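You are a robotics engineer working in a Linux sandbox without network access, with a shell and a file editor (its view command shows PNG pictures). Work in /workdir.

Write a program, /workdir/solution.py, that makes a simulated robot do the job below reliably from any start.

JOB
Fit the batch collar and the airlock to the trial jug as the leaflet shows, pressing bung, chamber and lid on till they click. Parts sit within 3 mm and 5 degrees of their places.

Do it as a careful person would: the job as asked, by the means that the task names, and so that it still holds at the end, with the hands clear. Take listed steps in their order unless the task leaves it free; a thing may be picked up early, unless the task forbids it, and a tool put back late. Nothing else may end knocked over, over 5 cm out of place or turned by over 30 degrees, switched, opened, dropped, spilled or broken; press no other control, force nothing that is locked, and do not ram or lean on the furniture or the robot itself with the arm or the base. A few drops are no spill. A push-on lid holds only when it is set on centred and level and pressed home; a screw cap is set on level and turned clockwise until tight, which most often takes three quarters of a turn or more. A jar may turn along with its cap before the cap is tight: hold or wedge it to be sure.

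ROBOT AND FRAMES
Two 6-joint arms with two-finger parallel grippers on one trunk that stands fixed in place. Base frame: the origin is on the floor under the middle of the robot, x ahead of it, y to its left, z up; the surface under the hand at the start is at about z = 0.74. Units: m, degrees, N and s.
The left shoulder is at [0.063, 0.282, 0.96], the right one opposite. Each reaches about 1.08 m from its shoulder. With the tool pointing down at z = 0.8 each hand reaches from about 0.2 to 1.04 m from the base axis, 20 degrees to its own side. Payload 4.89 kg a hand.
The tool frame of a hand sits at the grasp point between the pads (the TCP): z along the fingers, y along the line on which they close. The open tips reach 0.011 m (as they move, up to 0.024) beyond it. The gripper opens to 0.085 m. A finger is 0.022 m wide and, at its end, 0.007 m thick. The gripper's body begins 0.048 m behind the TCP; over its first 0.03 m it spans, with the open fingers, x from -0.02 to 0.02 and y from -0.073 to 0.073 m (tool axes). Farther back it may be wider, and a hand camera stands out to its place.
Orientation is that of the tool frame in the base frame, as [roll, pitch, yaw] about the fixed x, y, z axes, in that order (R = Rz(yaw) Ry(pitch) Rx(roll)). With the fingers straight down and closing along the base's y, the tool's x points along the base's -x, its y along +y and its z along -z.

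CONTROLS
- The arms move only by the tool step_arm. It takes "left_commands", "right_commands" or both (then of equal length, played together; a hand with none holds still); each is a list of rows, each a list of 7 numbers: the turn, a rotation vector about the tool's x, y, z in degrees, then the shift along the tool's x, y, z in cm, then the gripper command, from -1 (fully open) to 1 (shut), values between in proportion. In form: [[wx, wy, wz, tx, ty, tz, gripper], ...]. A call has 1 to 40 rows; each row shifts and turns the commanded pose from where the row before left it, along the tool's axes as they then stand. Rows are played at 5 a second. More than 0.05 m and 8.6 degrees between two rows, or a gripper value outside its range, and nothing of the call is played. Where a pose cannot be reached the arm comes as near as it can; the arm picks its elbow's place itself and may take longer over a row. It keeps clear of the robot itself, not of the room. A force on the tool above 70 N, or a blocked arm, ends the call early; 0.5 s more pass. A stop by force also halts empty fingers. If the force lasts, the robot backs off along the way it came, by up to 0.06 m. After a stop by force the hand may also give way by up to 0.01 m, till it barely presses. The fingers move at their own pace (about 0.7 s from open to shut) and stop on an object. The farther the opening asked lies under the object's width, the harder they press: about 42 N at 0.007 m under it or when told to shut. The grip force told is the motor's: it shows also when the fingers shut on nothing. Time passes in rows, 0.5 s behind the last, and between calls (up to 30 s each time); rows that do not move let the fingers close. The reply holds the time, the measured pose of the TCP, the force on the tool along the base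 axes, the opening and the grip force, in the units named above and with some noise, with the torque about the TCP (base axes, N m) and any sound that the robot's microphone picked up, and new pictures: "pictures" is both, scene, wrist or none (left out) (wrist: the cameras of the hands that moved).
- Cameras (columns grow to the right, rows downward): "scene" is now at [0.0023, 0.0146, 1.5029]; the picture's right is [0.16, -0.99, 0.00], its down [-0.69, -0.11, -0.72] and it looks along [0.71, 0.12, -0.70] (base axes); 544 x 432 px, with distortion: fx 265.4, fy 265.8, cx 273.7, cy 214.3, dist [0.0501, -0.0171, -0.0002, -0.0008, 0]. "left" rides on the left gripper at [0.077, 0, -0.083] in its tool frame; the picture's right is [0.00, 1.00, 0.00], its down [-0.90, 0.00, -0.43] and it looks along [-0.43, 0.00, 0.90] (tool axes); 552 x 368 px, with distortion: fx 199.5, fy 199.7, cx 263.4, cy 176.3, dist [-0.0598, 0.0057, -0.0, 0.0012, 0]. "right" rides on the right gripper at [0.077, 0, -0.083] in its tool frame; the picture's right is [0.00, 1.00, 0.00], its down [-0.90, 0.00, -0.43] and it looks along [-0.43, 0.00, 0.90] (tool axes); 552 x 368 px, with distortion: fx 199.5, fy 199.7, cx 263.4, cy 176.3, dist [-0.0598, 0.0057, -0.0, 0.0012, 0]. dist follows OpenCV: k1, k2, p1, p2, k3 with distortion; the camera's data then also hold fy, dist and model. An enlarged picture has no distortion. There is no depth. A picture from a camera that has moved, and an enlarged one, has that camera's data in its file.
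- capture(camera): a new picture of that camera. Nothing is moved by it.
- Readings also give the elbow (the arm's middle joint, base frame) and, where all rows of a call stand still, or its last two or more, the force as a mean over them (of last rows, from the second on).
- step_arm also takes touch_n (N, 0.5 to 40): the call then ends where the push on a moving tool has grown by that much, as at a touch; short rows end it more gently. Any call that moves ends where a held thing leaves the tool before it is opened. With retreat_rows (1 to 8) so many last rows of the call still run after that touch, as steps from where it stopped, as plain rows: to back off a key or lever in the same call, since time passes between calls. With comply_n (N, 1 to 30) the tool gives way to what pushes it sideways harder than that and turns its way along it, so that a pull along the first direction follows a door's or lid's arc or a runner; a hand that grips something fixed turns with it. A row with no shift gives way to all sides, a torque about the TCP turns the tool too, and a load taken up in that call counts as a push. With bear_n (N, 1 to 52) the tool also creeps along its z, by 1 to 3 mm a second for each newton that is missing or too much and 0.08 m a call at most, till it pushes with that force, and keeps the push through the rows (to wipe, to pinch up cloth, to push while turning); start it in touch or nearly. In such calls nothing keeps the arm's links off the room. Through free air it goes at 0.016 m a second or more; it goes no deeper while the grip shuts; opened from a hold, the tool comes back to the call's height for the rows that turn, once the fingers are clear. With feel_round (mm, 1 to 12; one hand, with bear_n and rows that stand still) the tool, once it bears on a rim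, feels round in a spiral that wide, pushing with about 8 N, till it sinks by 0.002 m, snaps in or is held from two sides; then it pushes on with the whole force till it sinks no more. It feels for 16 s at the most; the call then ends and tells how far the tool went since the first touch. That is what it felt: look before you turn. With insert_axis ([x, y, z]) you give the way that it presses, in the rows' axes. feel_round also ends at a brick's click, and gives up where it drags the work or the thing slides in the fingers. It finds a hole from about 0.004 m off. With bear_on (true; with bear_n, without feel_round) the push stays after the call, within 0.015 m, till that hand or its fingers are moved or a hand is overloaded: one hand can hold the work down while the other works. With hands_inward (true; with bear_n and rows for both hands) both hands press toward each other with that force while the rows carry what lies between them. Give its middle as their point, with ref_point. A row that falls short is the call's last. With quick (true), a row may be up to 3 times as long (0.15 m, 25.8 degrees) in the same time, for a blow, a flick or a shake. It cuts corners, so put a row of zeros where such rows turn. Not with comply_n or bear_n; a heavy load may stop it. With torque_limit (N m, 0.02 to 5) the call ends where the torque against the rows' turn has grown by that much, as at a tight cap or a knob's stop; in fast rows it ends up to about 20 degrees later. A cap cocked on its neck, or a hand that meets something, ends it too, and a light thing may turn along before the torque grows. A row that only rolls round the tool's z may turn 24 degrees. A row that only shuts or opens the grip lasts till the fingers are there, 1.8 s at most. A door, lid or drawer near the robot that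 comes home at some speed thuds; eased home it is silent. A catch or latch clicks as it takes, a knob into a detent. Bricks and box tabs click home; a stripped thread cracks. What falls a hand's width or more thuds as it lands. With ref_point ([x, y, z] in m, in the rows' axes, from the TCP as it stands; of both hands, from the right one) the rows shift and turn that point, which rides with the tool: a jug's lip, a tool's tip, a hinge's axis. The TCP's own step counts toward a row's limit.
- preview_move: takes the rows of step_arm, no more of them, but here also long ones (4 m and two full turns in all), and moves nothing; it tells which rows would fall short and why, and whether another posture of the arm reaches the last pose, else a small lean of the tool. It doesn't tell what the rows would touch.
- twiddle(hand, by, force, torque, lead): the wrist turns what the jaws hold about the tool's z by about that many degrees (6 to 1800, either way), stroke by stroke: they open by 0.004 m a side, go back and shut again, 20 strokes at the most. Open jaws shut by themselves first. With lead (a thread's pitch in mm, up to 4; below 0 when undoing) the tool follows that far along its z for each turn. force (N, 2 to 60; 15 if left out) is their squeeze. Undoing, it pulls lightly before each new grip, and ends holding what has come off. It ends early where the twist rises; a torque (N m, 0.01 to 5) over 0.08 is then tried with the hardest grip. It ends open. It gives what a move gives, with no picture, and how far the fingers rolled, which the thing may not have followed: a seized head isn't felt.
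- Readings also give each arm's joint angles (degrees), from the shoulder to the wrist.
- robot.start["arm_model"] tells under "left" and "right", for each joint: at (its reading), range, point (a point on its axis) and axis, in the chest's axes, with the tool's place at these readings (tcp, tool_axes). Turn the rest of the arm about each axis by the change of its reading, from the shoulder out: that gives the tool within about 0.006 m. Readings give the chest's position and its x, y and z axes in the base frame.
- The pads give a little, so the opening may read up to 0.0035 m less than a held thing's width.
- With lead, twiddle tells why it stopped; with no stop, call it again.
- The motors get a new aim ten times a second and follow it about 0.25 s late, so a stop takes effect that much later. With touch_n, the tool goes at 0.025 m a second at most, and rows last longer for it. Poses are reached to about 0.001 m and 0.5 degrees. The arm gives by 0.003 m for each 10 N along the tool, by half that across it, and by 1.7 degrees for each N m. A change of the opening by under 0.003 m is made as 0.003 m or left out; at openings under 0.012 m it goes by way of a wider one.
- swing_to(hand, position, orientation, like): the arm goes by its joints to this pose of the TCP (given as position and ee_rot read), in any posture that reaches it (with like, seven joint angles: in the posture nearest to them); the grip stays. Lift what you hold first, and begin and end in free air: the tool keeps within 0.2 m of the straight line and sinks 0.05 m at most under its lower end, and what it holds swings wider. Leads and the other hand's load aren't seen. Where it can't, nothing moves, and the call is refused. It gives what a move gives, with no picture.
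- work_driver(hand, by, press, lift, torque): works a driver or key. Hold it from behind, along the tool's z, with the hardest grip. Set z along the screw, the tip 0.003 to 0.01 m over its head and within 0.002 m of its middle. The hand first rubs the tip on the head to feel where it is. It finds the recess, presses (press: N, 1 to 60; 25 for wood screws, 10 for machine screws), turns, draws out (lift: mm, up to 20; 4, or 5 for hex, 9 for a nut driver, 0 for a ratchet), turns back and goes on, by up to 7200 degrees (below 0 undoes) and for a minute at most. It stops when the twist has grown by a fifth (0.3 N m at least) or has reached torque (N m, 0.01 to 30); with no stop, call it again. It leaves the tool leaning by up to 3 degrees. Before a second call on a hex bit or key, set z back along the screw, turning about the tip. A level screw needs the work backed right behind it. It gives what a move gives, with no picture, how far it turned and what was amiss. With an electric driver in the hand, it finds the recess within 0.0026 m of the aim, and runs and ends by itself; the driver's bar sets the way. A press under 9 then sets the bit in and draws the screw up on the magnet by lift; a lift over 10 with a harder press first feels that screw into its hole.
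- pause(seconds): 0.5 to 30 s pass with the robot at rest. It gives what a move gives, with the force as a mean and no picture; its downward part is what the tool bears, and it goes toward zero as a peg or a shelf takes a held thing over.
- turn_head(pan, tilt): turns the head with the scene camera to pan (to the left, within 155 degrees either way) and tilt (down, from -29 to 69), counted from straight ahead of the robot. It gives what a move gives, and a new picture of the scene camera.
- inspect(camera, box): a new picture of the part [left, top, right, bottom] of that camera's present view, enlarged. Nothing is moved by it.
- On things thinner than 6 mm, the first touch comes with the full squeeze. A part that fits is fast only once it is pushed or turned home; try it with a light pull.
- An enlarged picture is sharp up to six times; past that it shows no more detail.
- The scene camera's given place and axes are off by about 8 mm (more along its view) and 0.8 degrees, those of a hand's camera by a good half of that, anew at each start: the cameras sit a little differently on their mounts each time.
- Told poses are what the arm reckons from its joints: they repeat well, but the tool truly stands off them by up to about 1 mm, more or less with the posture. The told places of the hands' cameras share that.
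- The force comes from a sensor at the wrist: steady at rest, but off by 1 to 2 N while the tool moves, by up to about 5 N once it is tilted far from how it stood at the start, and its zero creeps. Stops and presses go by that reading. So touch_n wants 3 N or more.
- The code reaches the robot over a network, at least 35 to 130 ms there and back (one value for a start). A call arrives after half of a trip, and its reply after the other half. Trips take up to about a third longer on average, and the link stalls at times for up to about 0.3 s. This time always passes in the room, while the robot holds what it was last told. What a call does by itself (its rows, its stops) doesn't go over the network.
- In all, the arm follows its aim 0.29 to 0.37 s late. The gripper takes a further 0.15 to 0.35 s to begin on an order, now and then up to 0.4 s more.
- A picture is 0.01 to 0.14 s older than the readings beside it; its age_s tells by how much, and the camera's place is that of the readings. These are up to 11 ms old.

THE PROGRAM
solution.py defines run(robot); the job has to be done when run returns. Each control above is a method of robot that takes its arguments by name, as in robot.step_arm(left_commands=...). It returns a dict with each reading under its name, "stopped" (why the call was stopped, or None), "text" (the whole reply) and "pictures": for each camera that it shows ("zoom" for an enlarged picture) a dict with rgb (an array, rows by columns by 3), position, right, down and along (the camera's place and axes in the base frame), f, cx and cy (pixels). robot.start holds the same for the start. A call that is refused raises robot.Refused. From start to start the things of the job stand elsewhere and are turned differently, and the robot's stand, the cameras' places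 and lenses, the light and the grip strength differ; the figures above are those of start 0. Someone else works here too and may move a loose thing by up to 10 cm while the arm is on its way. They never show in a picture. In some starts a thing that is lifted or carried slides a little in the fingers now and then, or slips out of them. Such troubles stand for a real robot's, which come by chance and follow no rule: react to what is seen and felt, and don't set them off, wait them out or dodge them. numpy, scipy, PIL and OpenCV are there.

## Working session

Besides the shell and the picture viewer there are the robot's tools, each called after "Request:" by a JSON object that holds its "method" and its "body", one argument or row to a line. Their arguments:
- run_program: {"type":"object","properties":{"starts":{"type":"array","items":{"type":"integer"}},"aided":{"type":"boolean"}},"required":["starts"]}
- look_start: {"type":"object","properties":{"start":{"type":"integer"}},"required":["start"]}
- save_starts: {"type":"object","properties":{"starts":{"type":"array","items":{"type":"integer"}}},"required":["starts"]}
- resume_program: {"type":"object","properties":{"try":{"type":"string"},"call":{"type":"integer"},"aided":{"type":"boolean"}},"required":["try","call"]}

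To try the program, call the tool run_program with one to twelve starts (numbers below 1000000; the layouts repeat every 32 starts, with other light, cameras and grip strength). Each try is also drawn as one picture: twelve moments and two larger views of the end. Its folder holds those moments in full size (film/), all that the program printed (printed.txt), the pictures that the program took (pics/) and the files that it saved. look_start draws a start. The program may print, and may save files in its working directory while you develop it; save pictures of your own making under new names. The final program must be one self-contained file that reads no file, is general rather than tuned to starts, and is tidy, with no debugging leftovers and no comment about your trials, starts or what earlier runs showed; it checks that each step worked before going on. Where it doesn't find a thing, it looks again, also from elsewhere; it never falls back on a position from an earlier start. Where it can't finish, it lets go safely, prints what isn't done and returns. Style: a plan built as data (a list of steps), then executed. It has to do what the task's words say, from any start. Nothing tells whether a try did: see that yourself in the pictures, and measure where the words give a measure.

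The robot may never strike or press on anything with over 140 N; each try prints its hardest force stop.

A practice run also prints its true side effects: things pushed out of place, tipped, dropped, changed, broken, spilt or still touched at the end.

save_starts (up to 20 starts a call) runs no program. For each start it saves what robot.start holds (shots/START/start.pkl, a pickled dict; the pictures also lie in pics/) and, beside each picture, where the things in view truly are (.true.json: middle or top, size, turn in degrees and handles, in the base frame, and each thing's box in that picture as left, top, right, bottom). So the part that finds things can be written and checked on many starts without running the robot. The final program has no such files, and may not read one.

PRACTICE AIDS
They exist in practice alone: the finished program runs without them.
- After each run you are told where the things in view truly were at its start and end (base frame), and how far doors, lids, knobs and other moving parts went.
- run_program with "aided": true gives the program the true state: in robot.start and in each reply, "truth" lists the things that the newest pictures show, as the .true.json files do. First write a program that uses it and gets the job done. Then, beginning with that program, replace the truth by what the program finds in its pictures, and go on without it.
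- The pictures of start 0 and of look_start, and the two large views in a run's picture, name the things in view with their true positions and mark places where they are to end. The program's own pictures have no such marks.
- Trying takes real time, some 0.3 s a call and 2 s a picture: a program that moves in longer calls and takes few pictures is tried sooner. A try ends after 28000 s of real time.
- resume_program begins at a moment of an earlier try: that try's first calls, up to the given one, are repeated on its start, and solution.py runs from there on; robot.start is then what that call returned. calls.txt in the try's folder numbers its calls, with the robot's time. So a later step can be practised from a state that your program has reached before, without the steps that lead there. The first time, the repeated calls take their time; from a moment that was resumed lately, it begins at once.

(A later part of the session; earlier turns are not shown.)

```bash
cd /workdir && cat src/05* src/06* src/07*
```

```text
# ---------------------------------------------------------------- the arms

UPPER_ARM, FOREARM, WRIST_SIDE, WRIST_LINK, WRIST_TO_TCP = 0.425, 0.392, 0.134, 0.1, 0.242
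JOINT_LOW = np.radians([-100, -60, 14, -60, 22, -171])
JOINT_HIGH = np.radians([100, 105, 152, 262, 158, 171])
JOINT_LEVERS = np.array([0.7, 0.7, 0.5, 0.3, 0.3, 0.2])


def inward(hand):
    return 1 if hand == "right" else -1


def shoulder(hand):
    return np.array([0.06, -0.42 * inward(hand), 0.96])


def dot(a, b):
    return (a * b).sum(-1)


def joints_for(hand, pose):
    """The joint angles, elbow up, for one pose or an array of poses; NaN out of reach."""
    sign, along, side = inward(hand), pose.axes[..., 2], pose.axes[..., 0]
    wrist = pose.at - WRIST_TO_TCP * along - shoulder(hand)
    with np.errstate(invalid="ignore"):
        swing = (np.arctan2(wrist[..., 1], wrist[..., 0])
                 - sign * np.arcsin(WRIST_SIDE / np.linalg.norm(wrist[..., :2], axis=-1)))
        out = np.stack([np.cos(swing), np.sin(swing), 0 * swing], -1)
        normal = np.cross(UP, out)
        link = unit(np.cross(along, normal))
        far, high = dot(wrist - WRIST_LINK * link, out), (wrist - WRIST_LINK * link)[..., 2]
        elbow = np.arccos((far ** 2 + high ** 2 - UPPER_ARM ** 2 - FOREARM ** 2)
                          / (2 * UPPER_ARM * FOREARM))
        lean = np.arctan2(far, high) - np.arctan2(FOREARM * np.sin(elbow),
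                                                  UPPER_ARM + FOREARM * np.cos(elbow))
        pitch = (lean + elbow + np.arctan2(link[..., 2], dot(link, out)) + 1.35) % (2 * np.pi) - 1.35
        roll = sign * np.arctan2(dot(np.cross(side, link), along), -dot(link, side))
        return np.stack([sign * swing, lean, elbow, pitch, np.arccos(sign * dot(along, normal)), roll], -1)


def within_limits(joints, margin=0.0):
    return ((joints > JOINT_LOW + margin) & (joints < JOINT_HIGH - margin)).all(-1)


def forward(hand, joints):
    """The tool's pose at these joint angles, and the arm as balls: centres and radii."""
    sign = inward(hand)
    swing, lean, bend, pitch, yaw, roll = np.moveaxis(np.asarray(joints)[..., None], -2, 0)
    out = np.concatenate([np.cos(swing), sign * np.sin(swing), 0 * swing], -1)
    normal = np.cross(UP, out)
    inner = sign * normal
    elbow = shoulder(hand) + UPPER_ARM * (np.sin(lean) * out + np.cos(lean) * UP)
    forearm = FOREARM * (np.sin(lean + bend) * out + np.cos(lean + bend) * UP)
    link = np.cos(lean + bend - pitch) * out - np.sin(lean + bend - pitch) * UP
    knee = elbow + forearm + WRIST_SIDE * inner
    wrist = knee + WRIST_LINK * link
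    along = np.cos(yaw) * inner - np.sin(yaw) * np.cross(link, normal)
    side = -np.cos(roll) * link - sign * np.sin(roll) * np.cross(along, link)
    pose = Pose(wrist + WRIST_TO_TCP * along, np.stack([side, np.cross(along, side), along], -1))
    balls = [(shoulder(hand) + k * (elbow - shoulder(hand)) + 0.138 * inner, 0.056)
             for k in (0.5, 0.63, 0.76, 0.88)]
    balls += [(elbow + k * inner, 0.06) for k in (0.03, 0.085, 0.145)]
    balls += [(elbow + k * forearm + 0.007 * inner, 0.043) for k in np.linspace(0.1, 1, 11)]
    balls += [(knee - k * inner, 0.042) for k in (0.045, 0.09, 0.15)]
    balls += [(knee + k * link, 0.042) for k in (-0.012, 0.025, 0.065)]
    balls += [(wrist + k * along, 0.042) for k in (-0.018, 0.02, 0.06, 0.095, 0.125)]
    return pose, np.stack([centre for centre, _ in balls], -2), np.array([r for _, r in balls])


def hand_balls(opening):
    """The gripper and its camera as rows of x, y, z, radius in the tool frame; finger ends last."""
    tip, half = tip_reach(opening), opening / 2
    balls = [(0, 0, -0.095, 0.038), (0.077, 0, -0.093, 0.026), (0.045, 0, -0.105, 0.025)]
    for side in (-1, 1):
        balls += [(0, side * 0.02, -0.068, 0.022), (0, side * 0.049, -0.079, 0.018),
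                  (0, side * (half / 2 + 0.032), tip / 2 - 0.063, 0.017),
                  (0, side * (half + 0.016), tip - 0.049, 0.016)]
    for side in (-1, 1):
        balls += [(0, side * (half + 0.008), tip - 0.031, 0.012)]
        balls += [(x, side * (half + y), tip - back, radius) for x in (-0.005, 0.005)
                  for y, back, radius in ((0.005, 0.017, 0.007), (0.003, 0.005, 0.006))]
    return np.array(balls)


WRIST_BALLS, FINGER_ENDS = 5, 10


@dataclass
class Space:
    """The room that one arm has: among the bench's things and beside the other arm."""
    hand: str
    bench: Bench
    other_joints: np.ndarray
    opening: float
    load: np.ndarray = field(default_factory=lambda: np.zeros((0, 4)))
    skip: tuple = ()

    def balls(self, hand, joints, local):
        pose, centres, radii = forward(hand, joints)
        tool = pose.at[..., None, :] + local[:, :3] @ np.swapaxes(pose.axes, -1, -2)
        return np.concatenate([centres, tool], -2), np.concatenate([radii, local[:, 3]])

    def clearance(self, joints, low=False):
        """The least gap at each posture; low lets the finger ends and the load near the table."""
        joints = np.atleast_2d(joints)
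        gaps = np.full(len(joints), -1.0)
        valid = within_limits(joints, -0.05)
        if not valid.any():
            return gaps
        centres, radii = self.balls(self.hand, joints[valid],
                                    np.vstack([hand_balls(self.opening), self.load]))
        above = centres[..., 2] - TABLE - radii
        if low:
            above[:, -FINGER_ENDS - len(self.load):] = 1
        others, sizes = self.balls(other(self.hand), self.other_joints, hand_balls(FULL_OPENING))
        others, sizes = others[::2], sizes[::2]
        apart = np.sqrt(np.maximum(dot(centres, centres)[..., None] + dot(others, others)
                                   - 2 * centres @ others.T, 0))
        gaps[valid] = np.min([self.bench.gap(centres, self.skip) - radii, above,
                              (apart - sizes).min(-1) - radii - 0.03], (0, 2))
        return gaps

    def raised(self, joints):
        """A posture, and others with the tool lifted and drawn back from it."""
        pose = forward(self.hand, joints)[0]
        back = unit((shoulder(self.hand) - pose.at) * [1, 1, 0])
        spots = np.array([pose.at + up * UP + draw * back for up in (0.04, 0.1, 0.2, 0.3, 0.4)
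                          for draw in (0, 0.07, 0.2) if pose.at[2] + up < 1.28] or [pose.at])
        lifted = joints_for(self.hand, Pose(spots, np.broadcast_to(pose.axes, (len(spots), 3, 3))))
        lifted = lifted[within_limits(lifted) & (np.abs(lifted - joints) < 2).all(-1)]
        return [joints, *lifted]

    def route(self, start, goal):
        """The shortest chain of postures to the goal that keeps well clear, or None."""
        ends = np.array([start, goal])
        tips, room = forward(self.hand, ends)[0].at, np.maximum(self.clearance(ends), -0.03)
        room -= np.clip(room / 2, 0, 0.004)
        high = joints_for(self.hand, Pose(shoulder(self.hand) + [0.5, 0.15 * inward(self.hand), 0.27],
                                          pointing(0, 0)))
        high[5] = (start[5] + goal[5]) / 2
        chains = [[start, a, *over, b, goal] for a in self.raised(start) for b in self.raised(goal)
                  for over in ([], [high])]
        chains.sort(key=lambda chain: sum(map(stride, chain, chain[1:])))
        spare = {}

        def clear(a, b, margin):
            key = a.tobytes() + b.tobytes()
            if key not in spare:
                joints = np.linspace(a, b, 2 + int(stride(a, b) / 0.02))
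                away = np.linalg.norm(forward(self.hand, joints)[0].at[:, None] - tips, axis=-1)
                spare[key] = self.clearance(joints), (room + 0.2 * away).min(1)
            gaps, near_ends = spare[key]
            return (gaps > np.minimum(margin, near_ends) - 0.004).all()

        for margin in (0.04, 0.02, 0.008):
            for chain in chains:
                if all(clear(a, b, margin) for a, b in zip(chain, chain[1:])):
                    return [b for a, b in zip(chain, chain[1:]) if stride(a, b) > 0]
        return None


def stride(a, b):
    """About how far the arm travels between two postures."""
    return np.linalg.norm((b - a) * JOINT_LEVERS, axis=-1)


# ---------------------------------------------------------------- the robot

class Dropped(Setback):
    """The hand has lost what it held."""


@dataclass
class Load:
    """A part in a hand, with its place in the tool frame and the pose at which it was taken."""
    part: Shape
    place: Place
    taken_at: Pose

    def balls(self):
        radius = self.part.radius
        heights = np.linspace(0, 1, 2 + int(self.part.height / radius)) * (self.part.height - radius) + radius / 2
        return np.array([[*self.place.point(h), radius] for h in heights])


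class Rig:
    """The robot's controls, in terms of poses and views."""

    def __init__(self, robot, bench):
        self.robot, self.bench, self.reading = robot, bench, robot.start
        self.asked = dict.fromkeys(HANDS, FULL_OPENING)
        self.mounts = dict.fromkeys(HANDS, CAMERA_MOUNT)
        self.mount_quality = dict.fromkeys(HANDS, 0.4)
        self.tints = dict.fromkeys(HANDS)
        self.loads = dict.fromkeys(HANDS)
        self.lenses = {hand: robot.start["pictures"][hand] for hand in HANDS}
        self.clicks = 0

    def pose(self, hand):
        axes = Rotation.from_euler("xyz", self.reading[hand + "_ee_rot"], degrees=True).as_matrix()
        return Pose(np.array(self.reading[hand + "_position"]), axes)

    def joints(self, hand):
        return np.radians(self.reading[hand + "_joint angles"])[[0, 1, 3, 4, 5, 6]]

    def force(self, hand):
        return np.array(self.reading[hand + "_contact_force"])

    def opening(self, hand):
        return self.reading[hand + "_opening"]

    def space(self, hand, **changes):
        load = self.loads[hand]
        space = Space(hand, self.bench, self.joints(other(hand)), self.opening(hand))
        return replace(space, **({"load": load.balls()} if load else {}) | changes)

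    def holder(self):
        return next((hand for hand in HANDS if self.loads[hand]), None)

    def rows(self, hand, poses):
        grip = float(np.clip(1 - 2 * self.asked[hand] / 0.085, -1, 1))
        rows = []
        for a, b in zip([self.pose(hand), *poses], poses):
            twist = Rotation.from_matrix(a.axes.T @ b.axes).as_rotvec(degrees=True)
            rows.append([*twist.tolist(), *(100 * (b.at - a.at) @ a.axes).tolist(), grip])
        return rows

    def play(self, paths, **options):
        """Lead the hands through their lists of poses; tells whether a touch ended it."""
        count = max(map(len, paths.values()))
        rows = {hand: self.rows(hand, poses + poses[-1:] * (count - len(poses)))
                for hand, poses in paths.items()}
        for first in range(0, count, 40):
            self.reading = self.robot.step_arm(
                **{hand + "_commands": rows[hand][first:first + 40] for hand in rows}, **options)
            self.clicks += any(line.startswith("heard") and ("snap" in line or "click" in line)
                               for line in self.reading["text"].splitlines())
            for hand in paths:
                self.check_load(hand)
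            if self.reading["stopped"]:
                if "feel_round" in options or "as much as was asked" in self.reading["text"]:
                    return True
                self.bench.stale = True
                raise Setback(f"a move was stopped ({self.reading['stopped']})")
        return False

    def check_load(self, hand):
        load = self.loads[hand]
        if load and (self.reading[hand + "_grip_force"] < 4 or self.opening(hand) < 0.003):
            self.loads[hand], self.bench.stale = None, True
            raise Dropped(f"the {load.part.name} is not between the fingers")

    def line(self, hand, goal, pace):
        start = self.pose(hand)
        twist = Rotation.from_matrix(goal.axes @ start.axes.T).as_rotvec()
        count = int(max(np.linalg.norm(goal.at - start.at) / pace, np.linalg.norm(twist) / 0.12)) + 1
        return [Pose(start.at + k * (goal.at - start.at), turn(k * twist) @ start.axes)
                for k in np.arange(1, count + 1) / count]

    def glide(self, hand, goal, pace=0.015, rest=1, **options):
        """Move in a straight line, then stand still for rest rows."""
        return self.play({hand: self.line(hand, goal, pace) + [goal] * rest}, **options)

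    def nudge(self, hand, by, **options):
        return self.glide(hand, self.pose(hand).shifted(by), **options)

    def sweep(self, hand, chain):
        """The tool's poses as the joints go through a chain of postures."""
        poses, pace = [], 0.03 if self.loads[hand] else 0.04
        for a, b in zip([self.joints(hand), *chain], chain):
            fine = forward(hand, np.linspace(a, b, 21))[0]
            twists = Rotation.from_matrix(fine.axes[:-1] @ np.swapaxes(fine.axes[1:], 1, 2)).magnitude()
            count = int(20 * max(np.linalg.norm(np.diff(fine.at, axis=0), axis=1).max() / pace,
                                 twists.max() / 0.13, np.abs(b - a).max() / 20 / 0.15)) + 1
            poses += [forward(hand, joints)[0] for joints in [*np.linspace(a, b, count + 1)[1:], b]]
        return poses

    def travel(self, hand, goal, skip=()):
        """Take a hand to a pose by a way that keeps the whole arm clear."""
        joints = joints_for(hand, goal)
        if stride(self.joints(hand), joints) < 0.01:
            return
        chain = self.space(hand, skip=skip).route(self.joints(hand), joints) if within_limits(joints, -0.05) else None
        if chain:
            self.play({hand: self.sweep(hand, chain)})
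        if not chain or np.linalg.norm(self.pose(hand).at - goal.at) > 0.01:
            self.bench.tried.append(goal)
            raise Setback(f"the {hand} hand found no clear way")

    def grip(self, hand, opening):
        if opening != self.asked[hand]:
            self.asked[hand] = opening
            self.play({hand: [self.pose(hand)] * 2})

    def camera(self, hand, pose):
        return Camera(pose.carrying(self.mounts[hand]), self.lenses[hand], self.lenses[hand]["rgb"].shape[1::-1])

    def view(self, hand, picture):
        """A hand camera's picture, with the arms in it marked as hiding the bench."""
        view = View(self.pose(hand).carrying(self.mounts[hand]), picture, self.tints[hand])
        for arm in HANDS:
            _, centres, radii = forward(arm, self.joints(arm))
            view.hide(*(balls[:-WRIST_BALLS if arm == hand else None] for balls in (centres, radii + 0.01)))
        return view

    def enlarge(self, hand, points):
        """An enlarged picture of the part of a hand camera's view that holds these points."""
        camera = self.camera(hand, self.pose(hand))
        pixels, size = camera.project(points), np.array(camera.size)
        half = np.clip((np.ptp(pixels, axis=0) / size).max() / 2, 1 / 12, 0.49) * size
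        middle = np.clip((pixels.min(0) + pixels.max(0)) / 2, half, size - half)
        box = np.round([*(middle - half), *(middle + half)]).astype(int).tolist()
        return self.robot.inspect(camera=hand, box=box)["pictures"]["zoom"]

    def look(self, hand, points):
        return self.view(hand, self.enlarge(hand, points))


def other(hand):
    return HANDS[hand == "left"]


def around(centre, radius):
    return centre + radius * np.vstack([np.eye(3), -np.eye(3)])


# ---------------------------------------------------------------- grasps

@dataclass(frozen=True)
class Step:
    """One part to fit.

    base: what takes it; mouth, seat: the heights over the table where its lower end meets that, and ends;
    holds: how far up it may be gripped; leans: the angles that serve between the fingers and
    its axis, best first; finish: how it goes home.
    """
    part: Shape
    base: Shape
    mouth: float
    seat: float
    holds: tuple
    leans: tuple
    finish: str


@dataclass
class Grasp:
    """A way to take a part: the hand and its pose, and where the part is laid down, if it is."""
    hand: str
    pose: Pose
    hold: float
    lean: float
    cost: float
    laying: Pose = None


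APPROACH = 0.045
HOVER = 0.02
SPARE_OPENING = 0.016
PARKED = {hand: Pose(np.array([0.48, -0.42 * inward(hand), 1.2]), pointing(0, 0)) for hand in HANDS}


def grip_axes(axis, closing, lean):
    """Tool axes for closing across an axis, the fingers leant off it by so many degrees."""
    lean = np.radians(lean)[..., None]
    along = -np.cos(lean) * axis + np.sin(lean) * np.cross(closing, axis)
    return np.stack([np.cross(closing, along), np.broadcast_to(closing, along.shape), along], -1)


def closings(axis):
    """The directions, level or nearly so, in which fingers can close across an axis."""
    if abs(axis[2]) > 0.8:
        ways = np.array([heading(yaw) for yaw in range(0, 360, 12)])
        return unit(ways - np.outer(ways @ axis, axis))
    level = unit(np.cross(UP, axis))
    return np.array([side * turn(axis * np.radians(roll)) @ level for side in (1, -1)
                     for roll in (0, 8, -8, 16, -16, 24, -24, 32, -32, 40, -40)])


def way_out(axes):
    """The steepest way up that keeps to the plane of the pads."""
    return unit(UP - axes[..., 2:, 1] * axes[..., 1])


def grip_poses(part, place, hold, axes):
    """Tool poses with the pads on a resting part and clear of the table, and the length gripped."""
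    width = part.width(hold)
    tip, rise = tip_reach(width), axes[..., 2, :]
    at = place.point(hold) - (tip - (0.01 if part is CHAMBER else 0.006)) * axes[..., 2]
    lowest = (at[..., 2] + (tip - PAD_CORNER) * rise[..., 2]
              - (PAD_WIDTH / 2 - PAD_CORNER) * np.abs(rise[..., 0])
              - PAD_CORNER * np.hypot(rise[..., 0], rise[..., 2])
              - ((width + SPARE_OPENING) / 2 + 0.007) * np.abs(rise[..., 1]))
    out = way_out(axes)
    at = at + np.maximum(0, TABLE + 0.0025 - lowest)[..., None] * out / out[..., 2:]
    heights = np.arange(max(hold - 0.018, 0), min(hold + 0.018, part.height), 0.001)
    line = (place.point(heights[:, None]) - at[..., None, :]) @ axes
    gripped = (np.abs(line[..., 0]) < PAD_WIDTH / 2 - 0.002) & (line[..., 2] < tip - 0.002)
    return Pose(at, axes), 0.001 * gripped.sum(-1)


def hand_gap(poses, balls, thing, place):
    """How far the hand's balls are from a thing at each pose."""
    centres = poses.at[..., None, :] + balls[:, :3] @ np.swapaxes(poses.axes, -1, -2)
    return (gap_to(thing, place, centres) - balls[:, 3]).min(-1)


def strain(space, poses, lift, cost, least):
    """Adds to each pose's cost how awkward it and its lift are; infinite if they are not clear."""
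    low, high = (joints_for(space.hand, poses.shifted(by)) for by in (0, lift))
    valid = (np.isfinite(cost) & within_limits(low) & within_limits(high)
             & (np.abs(low - high) < 1).all(-1))
    total = np.full(cost.shape, np.inf)
    for tried in space.bench.tried:
        cost = cost + 3 * ramp(np.linalg.norm(poses.at - tried.at, axis=-1)
                               + 0.15 * np.linalg.norm(poses.axes - tried.axes, axis=(-2, -1)), 0.2, 0.05)
    if valid.any():
        low, high = low[valid], high[valid]
        gap = np.minimum(space.clearance(low, low=True), space.clearance(high, low=True))
        bend = np.minimum(low[:, 2], high[:, 2])
        edge = np.minimum(low - JOINT_LOW, JOINT_HIGH - low)[:, 3:].min(1)
        total[valid] = cost[valid] + np.where(
            gap < least, np.inf, 2 * ramp(gap, least + 0.04, least) ** 2
            + 5 * ramp(gap, least + 0.012, least) ** 2 + 2 * ramp(bend, 0.7, 0.24) ** 2
            + ramp(edge, 0.4, 0) ** 2 + 0.1 * np.abs(low[:, 5]))
    return total


def working_space(bench, hand, part, opening):
    return Space(hand, bench, joints_for(other(hand), PARKED[other(hand)]), opening, skip=(part,))


def release_height(step, held):
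    """How high a held part's lower end is when the fingers let it go."""
    if step.finish != "drop":
        return step.seat
    corners = np.array([[x, 0, tip_reach(2 * step.part.radius)] for x in (-PAD_WIDTH / 2, PAD_WIDTH / 2)])
    return max(step.seat, step.mouth + 0.003 - ((corners - held.foot) @ held.axis).min())


def setting(bench, hand, step, held):
    """The least awkward tool axes that set a held part upright on the jug, and their cost."""
    axes = grip_axes(UP, closings(UP), np.degrees(np.arctan2(-held.axis[0], -held.axis[2])))
    axes = axes @ turn_onto(held.axis, UP @ axes[0])
    height = release_height(step, held)
    poses = Pose(bench.places[JUG].point(height) - axes @ held.foot, axes)
    space = working_space(bench, hand, step.part, 2 * step.part.radius + SPARE_OPENING)
    space.skip += (JUG, *bench.fitted)
    gap = np.min([hand_gap(poses, hand_balls(space.opening)[:-FINGER_ENDS], thing, bench.places[thing])
                  for thing in (JUG, *bench.fitted)], 0)
    cost = strain(space, poses, (step.mouth + HOVER + 0.01 - height) * UP,
                  np.where(gap < 0.002, np.inf, 0), 0.005)
    return axes[cost.argmin()], cost.min()


def takings(bench, hand, part, place, hold, leans):
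    """For each lean that allows one, the least awkward grasp on a resting part."""
    axes = grip_axes(place.axis, closings(place.axis), np.array(leans, float)[:, None])
    poses, gripped = grip_poses(part, place, hold, axes)
    space = working_space(bench, hand, part, part.width(hold) + SPARE_OPENING)
    able = ((axes[..., 2, 2] < -0.4) & (gripped > 0.0035)
            & (hand_gap(poses, hand_balls(space.opening), part, place) > -0.001))
    cost = 2 * ramp(gripped, 0.009, 0.003) + 3 * np.abs(axes[..., 2, 1])
    cost = strain(space, poses, APPROACH * way_out(axes), np.where(able, cost, np.inf), -0.003)
    return [Grasp(hand, Pose(poses.at[row, best], axes[row, best]), hold, leans[row], cost[row, best])
            for row, best in enumerate(cost.argmin(1)) if np.isfinite(cost[row, best])]


def direct_grasps(bench, step, place):
    """The grasps that serve both to take the part and to set it on the jug, best first."""
    leans = step.leans if place.axis[2] > 0.8 or step.part is CHAMBER else (35, 45, 55, 65, 75, 85)
    grasps = [grasp for hand in HANDS for hold in step.holds
              for grasp in takings(bench, hand, step.part, place, hold, leans)]
    for grasp in grasps:
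        grasp.cost += 0.2 * leans.index(grasp.lean) + 0.2 * step.holds.index(grasp.hold)
    grasps = sorted(grasps, key=lambda grasp: grasp.cost)[:10]
    for grasp in grasps:
        grasp.cost += setting(bench, grasp.hand, step, place.within(grasp.pose))[1]
    return sorted((g for g in grasps if np.isfinite(g.cost)), key=lambda grasp: grasp.cost)


def detours(bench, step, place):
    """The grasps that serve to lay the part down where it can be taken better, best first."""
    part = step.part
    holds = step.holds + ((STEM_HOLD,) if part is CHAMBER else ())
    leans = list(range(-175, 180, 10))
    grasps = sorted((grasp for hand in HANDS for hold in holds
                     for grasp in takings(bench, hand, part, place, hold, leans)),
                    key=lambda grasp: grasp.cost)[:4]
    spots = bench.free_spots(0.045 + part.height / 2, skip=(part,))
    spots = spots[np.argsort(-np.minimum(bench.gap(spots + 0.1 * UP, (part,)), 0.15)
                             + 0.3 * np.linalg.norm(spots[:, :2] - [0.7, bench.places[JUG].foot[1]], axis=1))]
    rests = [UP]
    if part is CHAMBER or place.axis[2] < -0.8:
        rests = [axis for axis in resting_axes(part) if abs(axis[2]) < 0.5][::2]
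    found = []
    for spot in spots[:40:5]:
        for new in (part.resting(spot, axis) for axis in rests):
            ways = [replace(grasp, cost=grasp.cost + laid.cost, laying=laid.pose) for grasp in grasps
                    for laid in takings(bench, grasp.hand, part, new, grasp.hold, [grasp.lean])]
            for after in direct_grasps(bench, step, new)[:1] if ways else []:
                found += [replace(way, cost=way.cost + after.cost) for way in ways]
        if found and min(way.cost for way in found) < grasps[0].cost + 1.5:
            break
    return sorted(found, key=lambda way: way.cost)
```

```bash
cd /workdir && cat src/08* src/09*
```

```text
# ---------------------------------------------------------------- the work

SURVEY = (
    {"left": ([0.56, 0.25, 1.22], 0, -25), "right": ([0.56, -0.2, 1.22], 0, -25)},
    {"left": ([0.74, 0.38, 1.18], 0, 0), "right": ([0.74, -0.33, 1.18], 0, 0)},
    {"left": ([0.74, 0.14, 1.16], 0, 0), "right": ([0.74, -0.12, 1.16], 0, 0)},
    {"left": ([0.80, 0.30, 1.16], -90, 0), "right": ([0.80, -0.26, 1.16], 90, 0)},
)
SQUEEZE = 0.012
HARDEST_PUSH = 55
ATTEMPTS = 8


class Fitter:
    """Finds, fetches and fits the parts."""

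    def __init__(self, robot):
        self.bench = Bench()
        self.rig = Rig(robot, self.bench)
        self.clicked = set()

    # Looking

    def survey(self):
        """Look over the whole table with both hands, and chart it."""
        rig, views = self.rig, []
        for station in SURVEY:
            goals = {hand: Pose(np.array(at), pointing(yaw, tilt)) for hand, (at, yaw, tilt) in station.items()}
            if station is SURVEY[0]:
                self.reach_first_station(goals)
            else:
                rig.play({hand: rig.sweep(hand, [joints_for(hand, goals[hand])]) for hand in HANDS})
            for hand in HANDS:
                picture = rig.robot.capture(camera=hand)["pictures"][hand]
                if rig.mount_quality[hand] < 0.8 and not rig.loads[hand]:
                    self.calibrate(hand, picture)
                views.append(rig.view(hand, picture))
        self.bench.chart(views, [part for part in PARTS if part not in self.bench.fitted])

    def reach_first_station(self, goals):
        rig = self.rig
        for hand in sorted(HANDS, key=lambda hand: inward(hand) * -rig.pose(hand).at[1]):
            rig.travel(hand, goals[hand])
            if not rig.loads[hand]:
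                rig.grip(hand, FULL_OPENING)

    def calibrate(self, hand, picture):
        rig = self.rig
        rig.tints[hand] = View(CAMERA_MOUNT, picture).table_tint
        pads = rig.pose(hand).point([[x, y, 0] for x in (-0.02, 0.02) for y in (-0.064, 0.064)])
        mount, quality = calibrate(rig.enlarge(hand, pads), rig.tints[hand])
        if quality > rig.mount_quality[hand]:
            rig.mounts[hand], rig.mount_quality[hand] = mount, quality

    def look_at(self, point, radius, skip=()):
        """A close view of a point by a free hand, from where no look has failed yet; and that pose."""
        rig, options = self.rig, []
        slants = [(yaw, slant) for yaw in range(-120, 121, 20) for slant in (6, 16, 26, 36, 48)]
        sights = np.array([pointing(yaw, slant)[:, 2] for yaw, slant in slants])
        axes = np.array([pointing(yaw, slant - 18) for yaw, slant in slants])
        cost = np.array([((slant - 16) / 25) ** 2 for _, slant in slants])
        rays = point - np.linspace(0.05, 0.25, 12)[:, None, None] * sights
        cost += 6 * ramp(self.bench.gap(rays, skip).min(0), 0.04, 0)
        for hand in (hand for hand in HANDS if not rig.loads[hand]):
            for distance in (0.13 + 1.5 * radius, 0.25 + 1.5 * radius):
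                poses = Pose(point - distance * sights - axes @ CAMERA_MOUNT.at, axes)
                total = strain(working_space(self.bench, hand, None, FULL_OPENING), poses, 0, cost, 0.02)
                total += 3 * distance + np.nan_to_num(stride(rig.joints(hand), joints_for(hand, poses)))
                best = total.argmin()
                options.append((total[best], hand, Pose(poses.at[best], axes[best])))
        cost, hand, pose = min(options, key=lambda option: option[0])
        if not np.isfinite(cost):
            raise Setback("there is no place to look from")
        self.go(hand, pose)
        rig.grip(hand, FULL_OPENING)
        return rig.look(hand, around(point, radius)), pose

    def find(self, part):
        """Follow the leads to a part until a close look bears one out."""
        bench = self.bench
        known = bench.places.pop(part, None)
        leads = [part.middle(known)] if known else bench.leads[part]
        for lead in leads[:2] + leads:
            view, pose = self.look_at(lead, 0.11)
            place = locate(view, part, lead, 0.11)
            if place:
                carve(bench.solid, view)
                bench.note(part, place)
                return
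            bench.tried.append(pose)
        bench.stale = True
        raise Setback(f"the {part.name} was not found")

    # Fetching

    def go(self, hand, pose, skip=()):
        """Take a hand to a pose, with the other arm out of its way."""
        self.rig.travel(other(hand), PARKED[other(hand)])
        self.rig.travel(hand, pose, skip)

    def choose_grasp(self, step):
        place = self.bench.places[step.part]
        grasps = direct_grasps(self.bench, step, place)
        if not grasps or grasps[0].cost > 4:
            grasps += [replace(way, cost=way.cost + 1) for way in detours(self.bench, step, place)]
        if not grasps:
            self.bench.stale = True
            raise Setback(f"no hand can take the {step.part.name}")
        return min(grasps, key=lambda grasp: grasp.cost)

    def pick(self, part, grasp):
        """Go to a part, look at it once more, take it and lift it."""
        rig, bench, hand = self.rig, self.bench, grasp.hand
        place, width, out = bench.places[part], part.width(grasp.hold), way_out(grasp.pose.axes)
        rig.grip(hand, width + SPARE_OPENING)
        self.go(hand, grasp.pose.shifted(APPROACH * out))
        middle = part.middle(place)
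        seen = locate(rig.look(hand, around(middle, part.height / 2 + 0.025)), part, middle, 0.012)
        if not seen or angle_between(seen.axis, place.axis) > 8:
            bench.tried.append(grasp.pose)
            raise Setback(f"the {part.name} is no longer where it was")
        bench.put(part, seen)
        pose, _ = grip_poses(part, seen, grasp.hold, turn_onto(place.axis, seen.axis) @ grasp.pose.axes)
        rig.glide(hand, pose.shifted(0.8 * APPROACH * out))
        if rig.glide(hand, pose, pace=0.005, touch_n=7):
            rig.nudge(hand, APPROACH * out)
            bench.tried.append(grasp.pose)
            bench.stale = True
            raise Setback(f"the fingers met something beside the {part.name}")
        rig.grip(hand, max(width - SQUEEZE, 0))
        held = bench.places.pop(part).within(rig.pose(hand))
        rig.loads[hand] = Load(part, Place(held.foot * [1, 0, 1], unit(held.axis * [1, 0, 1])), pose)
        rig.nudge(hand, APPROACH * out, pace=0.008)

    def let_go(self, hand):
        rig = self.rig
        width = max(rig.opening(hand), rig.asked[hand] + SQUEEZE)
        rig.loads[hand] = None
        rig.grip(hand, width + SPARE_OPENING)

    def lay_down(self, hand, pose):
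        rig, out = self.rig, way_out(pose.axes)
        load = rig.loads[hand]
        self.go(hand, pose.shifted(APPROACH * out))
        rig.glide(hand, pose.shifted(-0.002 * UP), pace=0.005, touch_n=4)
        self.bench.put(load.part, load.place.carried_by(rig.pose(hand)))
        self.let_go(hand)
        rig.nudge(hand, APPROACH * out, pace=0.008)

    def fetch(self, step):
        """Get a part into a hand in a grasp that serves to fit it."""
        for _ in range(4):
            self.find(step.part)
            grasp = self.choose_grasp(step)
            self.pick(step.part, grasp)
            if not grasp.laying:
                return grasp.hand
            self.lay_down(grasp.hand, grasp.laying)
        raise Setback(f"the {step.part.name} could not be brought into reach")

    # Fitting

    def foot(self, hand):
        return self.rig.pose(hand).point(self.rig.loads[hand].place.foot)

    def over_jug(self, hand, axes, height):
        """The pose near these axes that has the held part upright on the jug's axis."""
        held = self.rig.loads[hand].place
        axes = turn_onto(axes @ held.axis, UP) @ axes
        return Pose(self.bench.places[JUG].point(height) - axes @ held.foot, axes)

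    def sight_base(self, view, step, screens=()):
        """Correct the jug's place by what a view shows of a step's base; tells whether it showed."""
        bench = self.bench
        seen, quality = measure_stacked(view, step.base, bench.places[step.base], 0.012, screens)
        if quality > 0.35:
            shift = seen.point(step.base.height) - bench.places[step.base].point(step.base.height)
            bench.put(JUG, Place(bench.places[JUG].foot + shift * [1, 1, 0], UP))
        return quality > 0.35

    def sight(self, hand, step):
        """Measure the held part and its base in one picture; tells whether both showed."""
        rig = self.rig
        load, pose = rig.loads[hand], rig.pose(hand)
        held = load.place.carried_by(pose)
        seat = self.bench.places[JUG].point(step.mouth - 0.015)
        view = rig.look(hand, np.vstack([*step.part.clouds(held), around(seat, 0.04)]))
        held, quality = measure_held(view, pose, rig.opening(hand), step.part, held)
        if quality < 0.45:
            return False
        load.place = held.within(pose)
        return self.sight_base(view, step, step.part.clouds(held))

    def line_up(self, hand, step, height, slack):
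        """Look and correct till the held part stands upright on the jug's axis at that height."""
        rig = self.rig
        for _ in range(5):
            if not self.sight(hand, step):
                return False
            pose, goal = rig.pose(hand), self.over_jug(hand, rig.pose(hand).axes, height)
            miss = self.bench.places[JUG].point(height) - self.foot(hand)
            if (np.linalg.norm(miss[:2]) < slack and miss[2] < 0.003
                    and angle_between(pose.axes[:, 2], goal.axes[:, 2]) < 1.5):
                return True
            rig.glide(hand, goal, pace=0.004, touch_n=8)
        return False

    def lower(self, hand, height):
        """Lower the held part along the jug's axis; tells whether it met something."""
        miss = self.bench.places[JUG].point(height) - self.foot(hand)
        return miss[2] < 0 and self.rig.nudge(hand, miss * [0.7, 0.7, 1], pace=0.002, touch_n=5)

    def enter(self, hand, step):
        """Lower the held part to its seat, feeling for the mouth if it catches on the rim."""
        rig, goal = self.rig, release_height(step, self.rig.loads[hand].place)
        end = goal - (0 if step.finish == "drop" else 0.003)
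        any(self.lower(hand, height) for height in (step.mouth + 0.006, step.mouth + 0.003, end))
        if self.foot(hand)[2] > TABLE + goal + 0.004:
            rig.play({hand: [rig.pose(hand)] * 3}, bear_n=8, feel_round=4,
                     insert_axis=(-UP @ rig.pose(hand).axes).tolist())
        if self.foot(hand)[2] > TABLE + goal + 0.004:
            raise Setback(f"the {step.part.name} did not go in")

    def press(self, hand, tare):
        """Push down harder and harder, giving way sideways, till it clicks or slides."""
        rig, clicks, floor = self.rig, self.rig.clicks, self.rig.pose(hand).at[2] - 0.004
        for _ in range(25):
            push = rig.force(hand) - tare
            if rig.clicks > clicks or push[2] > HARDEST_PUSH or rig.pose(hand).at[2] < floor:
                return
            rig.nudge(hand, push * [0.0002, 0.0002, 0] - 0.0025 * UP)

    def ease(self, hand, tare):
        for _ in range(5):
            push = self.rig.force(hand) - tare
            if np.linalg.norm(push) < 4:
                return
            self.rig.nudge(hand, push * [0.0002, 0.0002, 0.0004], pace=0.004)

    def seat(self, hand, step):
        """From over the jug, set the held part in its place and press it if it is to click."""
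        rig = self.rig
        if not self.line_up(hand, step, step.mouth + HOVER / 2, 0.002):
            raise Setback(f"the {step.part.name} could not be lined up")
        tare, clicks = rig.force(hand), rig.clicks
        self.enter(hand, step)
        if step.finish == "drop":
            self.line_up(hand, step, release_height(step, rig.loads[hand].place), 0.001)
        if step.finish == "click" and rig.clicks == clicks:
            self.press(hand, tare)
        if rig.clicks > clicks:
            self.clicked.add(step.part)
        self.ease(hand, tare)

    def mount(self, hand, step):
        """Carry the held part to the jug, seat it and let it go."""
        rig, bench = self.rig, self.bench
        axes, cost = setting(bench, hand, step, rig.loads[hand].place)
        if not np.isfinite(cost):
            self.lay_down(hand, rig.loads[hand].taken_at)
            raise Setback(f"the {step.part.name} sat badly in the fingers")
        hover = self.over_jug(hand, axes, step.mouth + HOVER)
        try:
            self.go(hand, hover)
            self.seat(hand, step)
        except Dropped:
            if np.linalg.norm(rig.pose(hand).at - hover.at) > 0.08:
                raise
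        except Setback:
            if np.linalg.norm(rig.pose(hand).at - hover.at) < 0.08:
                rig.nudge(hand, (hover.at[2] - rig.pose(hand).at[2]) * UP, pace=0.005)
            bench.tried.append(hover)
            raise
        self.let_go(hand)
        bench.put(step.part, Place(bench.places[JUG].point(step.seat), UP))
        bench.fitted.append(step.part)
        rig.nudge(hand, 0.04 * unit(UP - rig.pose(hand).axes[:, 2]), pace=0.008)

    def press_from_above(self, step):
        """Press a part that sits in its place with the finger tips; tells whether it clicked."""
        rig, bench, options = self.rig, self.bench, []
        opening = 2 * CHAMBER_BORE - 0.004 if step.part is CHAMBER else 0
        top = bench.places[step.part].point(step.part.height)
        tilts = np.repeat([0, 8, -8, 16, -16], 30)
        axes = np.array([pointing(12 * number, tilt) for number, tilt in enumerate(tilts)])
        poses = Pose(top + 0.012 * UP - tip_reach(opening) * axes[..., 2], axes)
        for hand in HANDS:
            cost = strain(working_space(bench, hand, step.part, opening), poses, -0.012 * UP, (tilts / 8) ** 2, -0.001)
            options.append((cost.min(), hand, Pose(poses.at[cost.argmin()], axes[cost.argmin()])))
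        _, hand, pose = min(options, key=lambda option: option[0])
        rig.grip(hand, opening)
        self.go(hand, pose)
        tare, clicks = rig.force(hand), rig.clicks
        if rig.nudge(hand, -0.016 * UP, pace=0.002, touch_n=5):
            self.press(hand, tare)
        self.ease(hand, tare)
        rig.nudge(hand, 0.03 * UP, pace=0.008)
        return rig.clicks > clicks

    def offset(self, step):
        """How far a part on the jug is seen to sit from its place, or None if it is not there."""
        bench = self.bench
        for _ in range(3):
            view, pose = self.look_at(bench.places[JUG].point(step.mouth if step.finish == "drop"
                                                              else step.seat + step.part.height),
                                      0.05, (JUG, *bench.fitted))
            if step.finish == "drop":
                self.sight_base(view, step)
            place = bench.places[step.part]
            seen, quality = measure_stacked(view, step.part, place, 0.006)
            if quality > 0.4:
                return (seen.point(step.part.height) - place.point(step.part.height)) * [1, 1, 0]
            bench.tried.append(pose)
        return None

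    def check(self, step):
        """Make sure that a part that was let go sits in its place."""
        bench, offset = self.bench, self.offset(step)
        if offset is None:
            bench.fitted.remove(step.part)
            del bench.places[step.part]
            bench.stale = True
            raise Setback(f"the {step.part.name} is not in its place")
        if step.finish == "click" and step.part not in self.clicked and not self.press_from_above(step):
            bench.tried.append(self.rig.pose(HANDS[0]))
            raise Setback(f"the {step.part.name} did not click")

    def fit(self, step):
        """Fit one part, trying again after each setback."""
        self.bench.tried.clear()
        for _ in range(ATTEMPTS):
            try:
                if self.bench.stale:
                    self.survey()
                if step.part not in self.bench.fitted:
                    self.mount(self.rig.holder() or self.fetch(step), step)
                return self.check(step)
            except (Setback, self.rig.robot.Refused) as setback:
                reason = setback
        raise Stuck(reason)

    def withdraw(self):
        """Lay down what is still held, and take both hands clear."""
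        rig = self.rig
        for hand in HANDS * 2:
            with suppress(Setback, rig.robot.Refused):
                if rig.loads[hand]:
                    self.lay_down(hand, rig.loads[hand].taken_at)
                rig.travel(hand, PARKED[hand])


# ---------------------------------------------------------------- the plan

UPRIGHT = (12, 20, 0, 28, -12, 36, -20, 44, -28, -36)
LYING = (45, 55, 37, 65, 75, 30, 85, 95)
PLAN = (
    Step(COLLAR, base=JUG, mouth=0.240, seat=0.210, holds=(0.009,), leans=UPRIGHT, finish="rest"),
    Step(BUNG, base=COLLAR, mouth=0.240, seat=0.226, holds=(0.029,), leans=UPRIGHT, finish="click"),
    Step(CHAMBER, base=BUNG, mouth=0.258, seat=0.241, holds=(0.064, 0.082, 0.046), leans=LYING, finish="click"),
    Step(BELL, base=CHAMBER, mouth=0.336, seat=0.275, holds=(0.039,), leans=UPRIGHT, finish="drop"),
    Step(LID, base=CHAMBER, mouth=0.336, seat=0.3275, holds=(0.008,), leans=UPRIGHT, finish="click"),
)


def run(robot):
    fitter = Fitter(robot)
    for number, step in enumerate(PLAN):
        try:
            fitter.fit(step)
        except Stuck as reason:
            print(f"Not fitted: {', '.join(rest.part.name for rest in PLAN[number:])}; {reason}.")
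            break
    fitter.withdraw()
```

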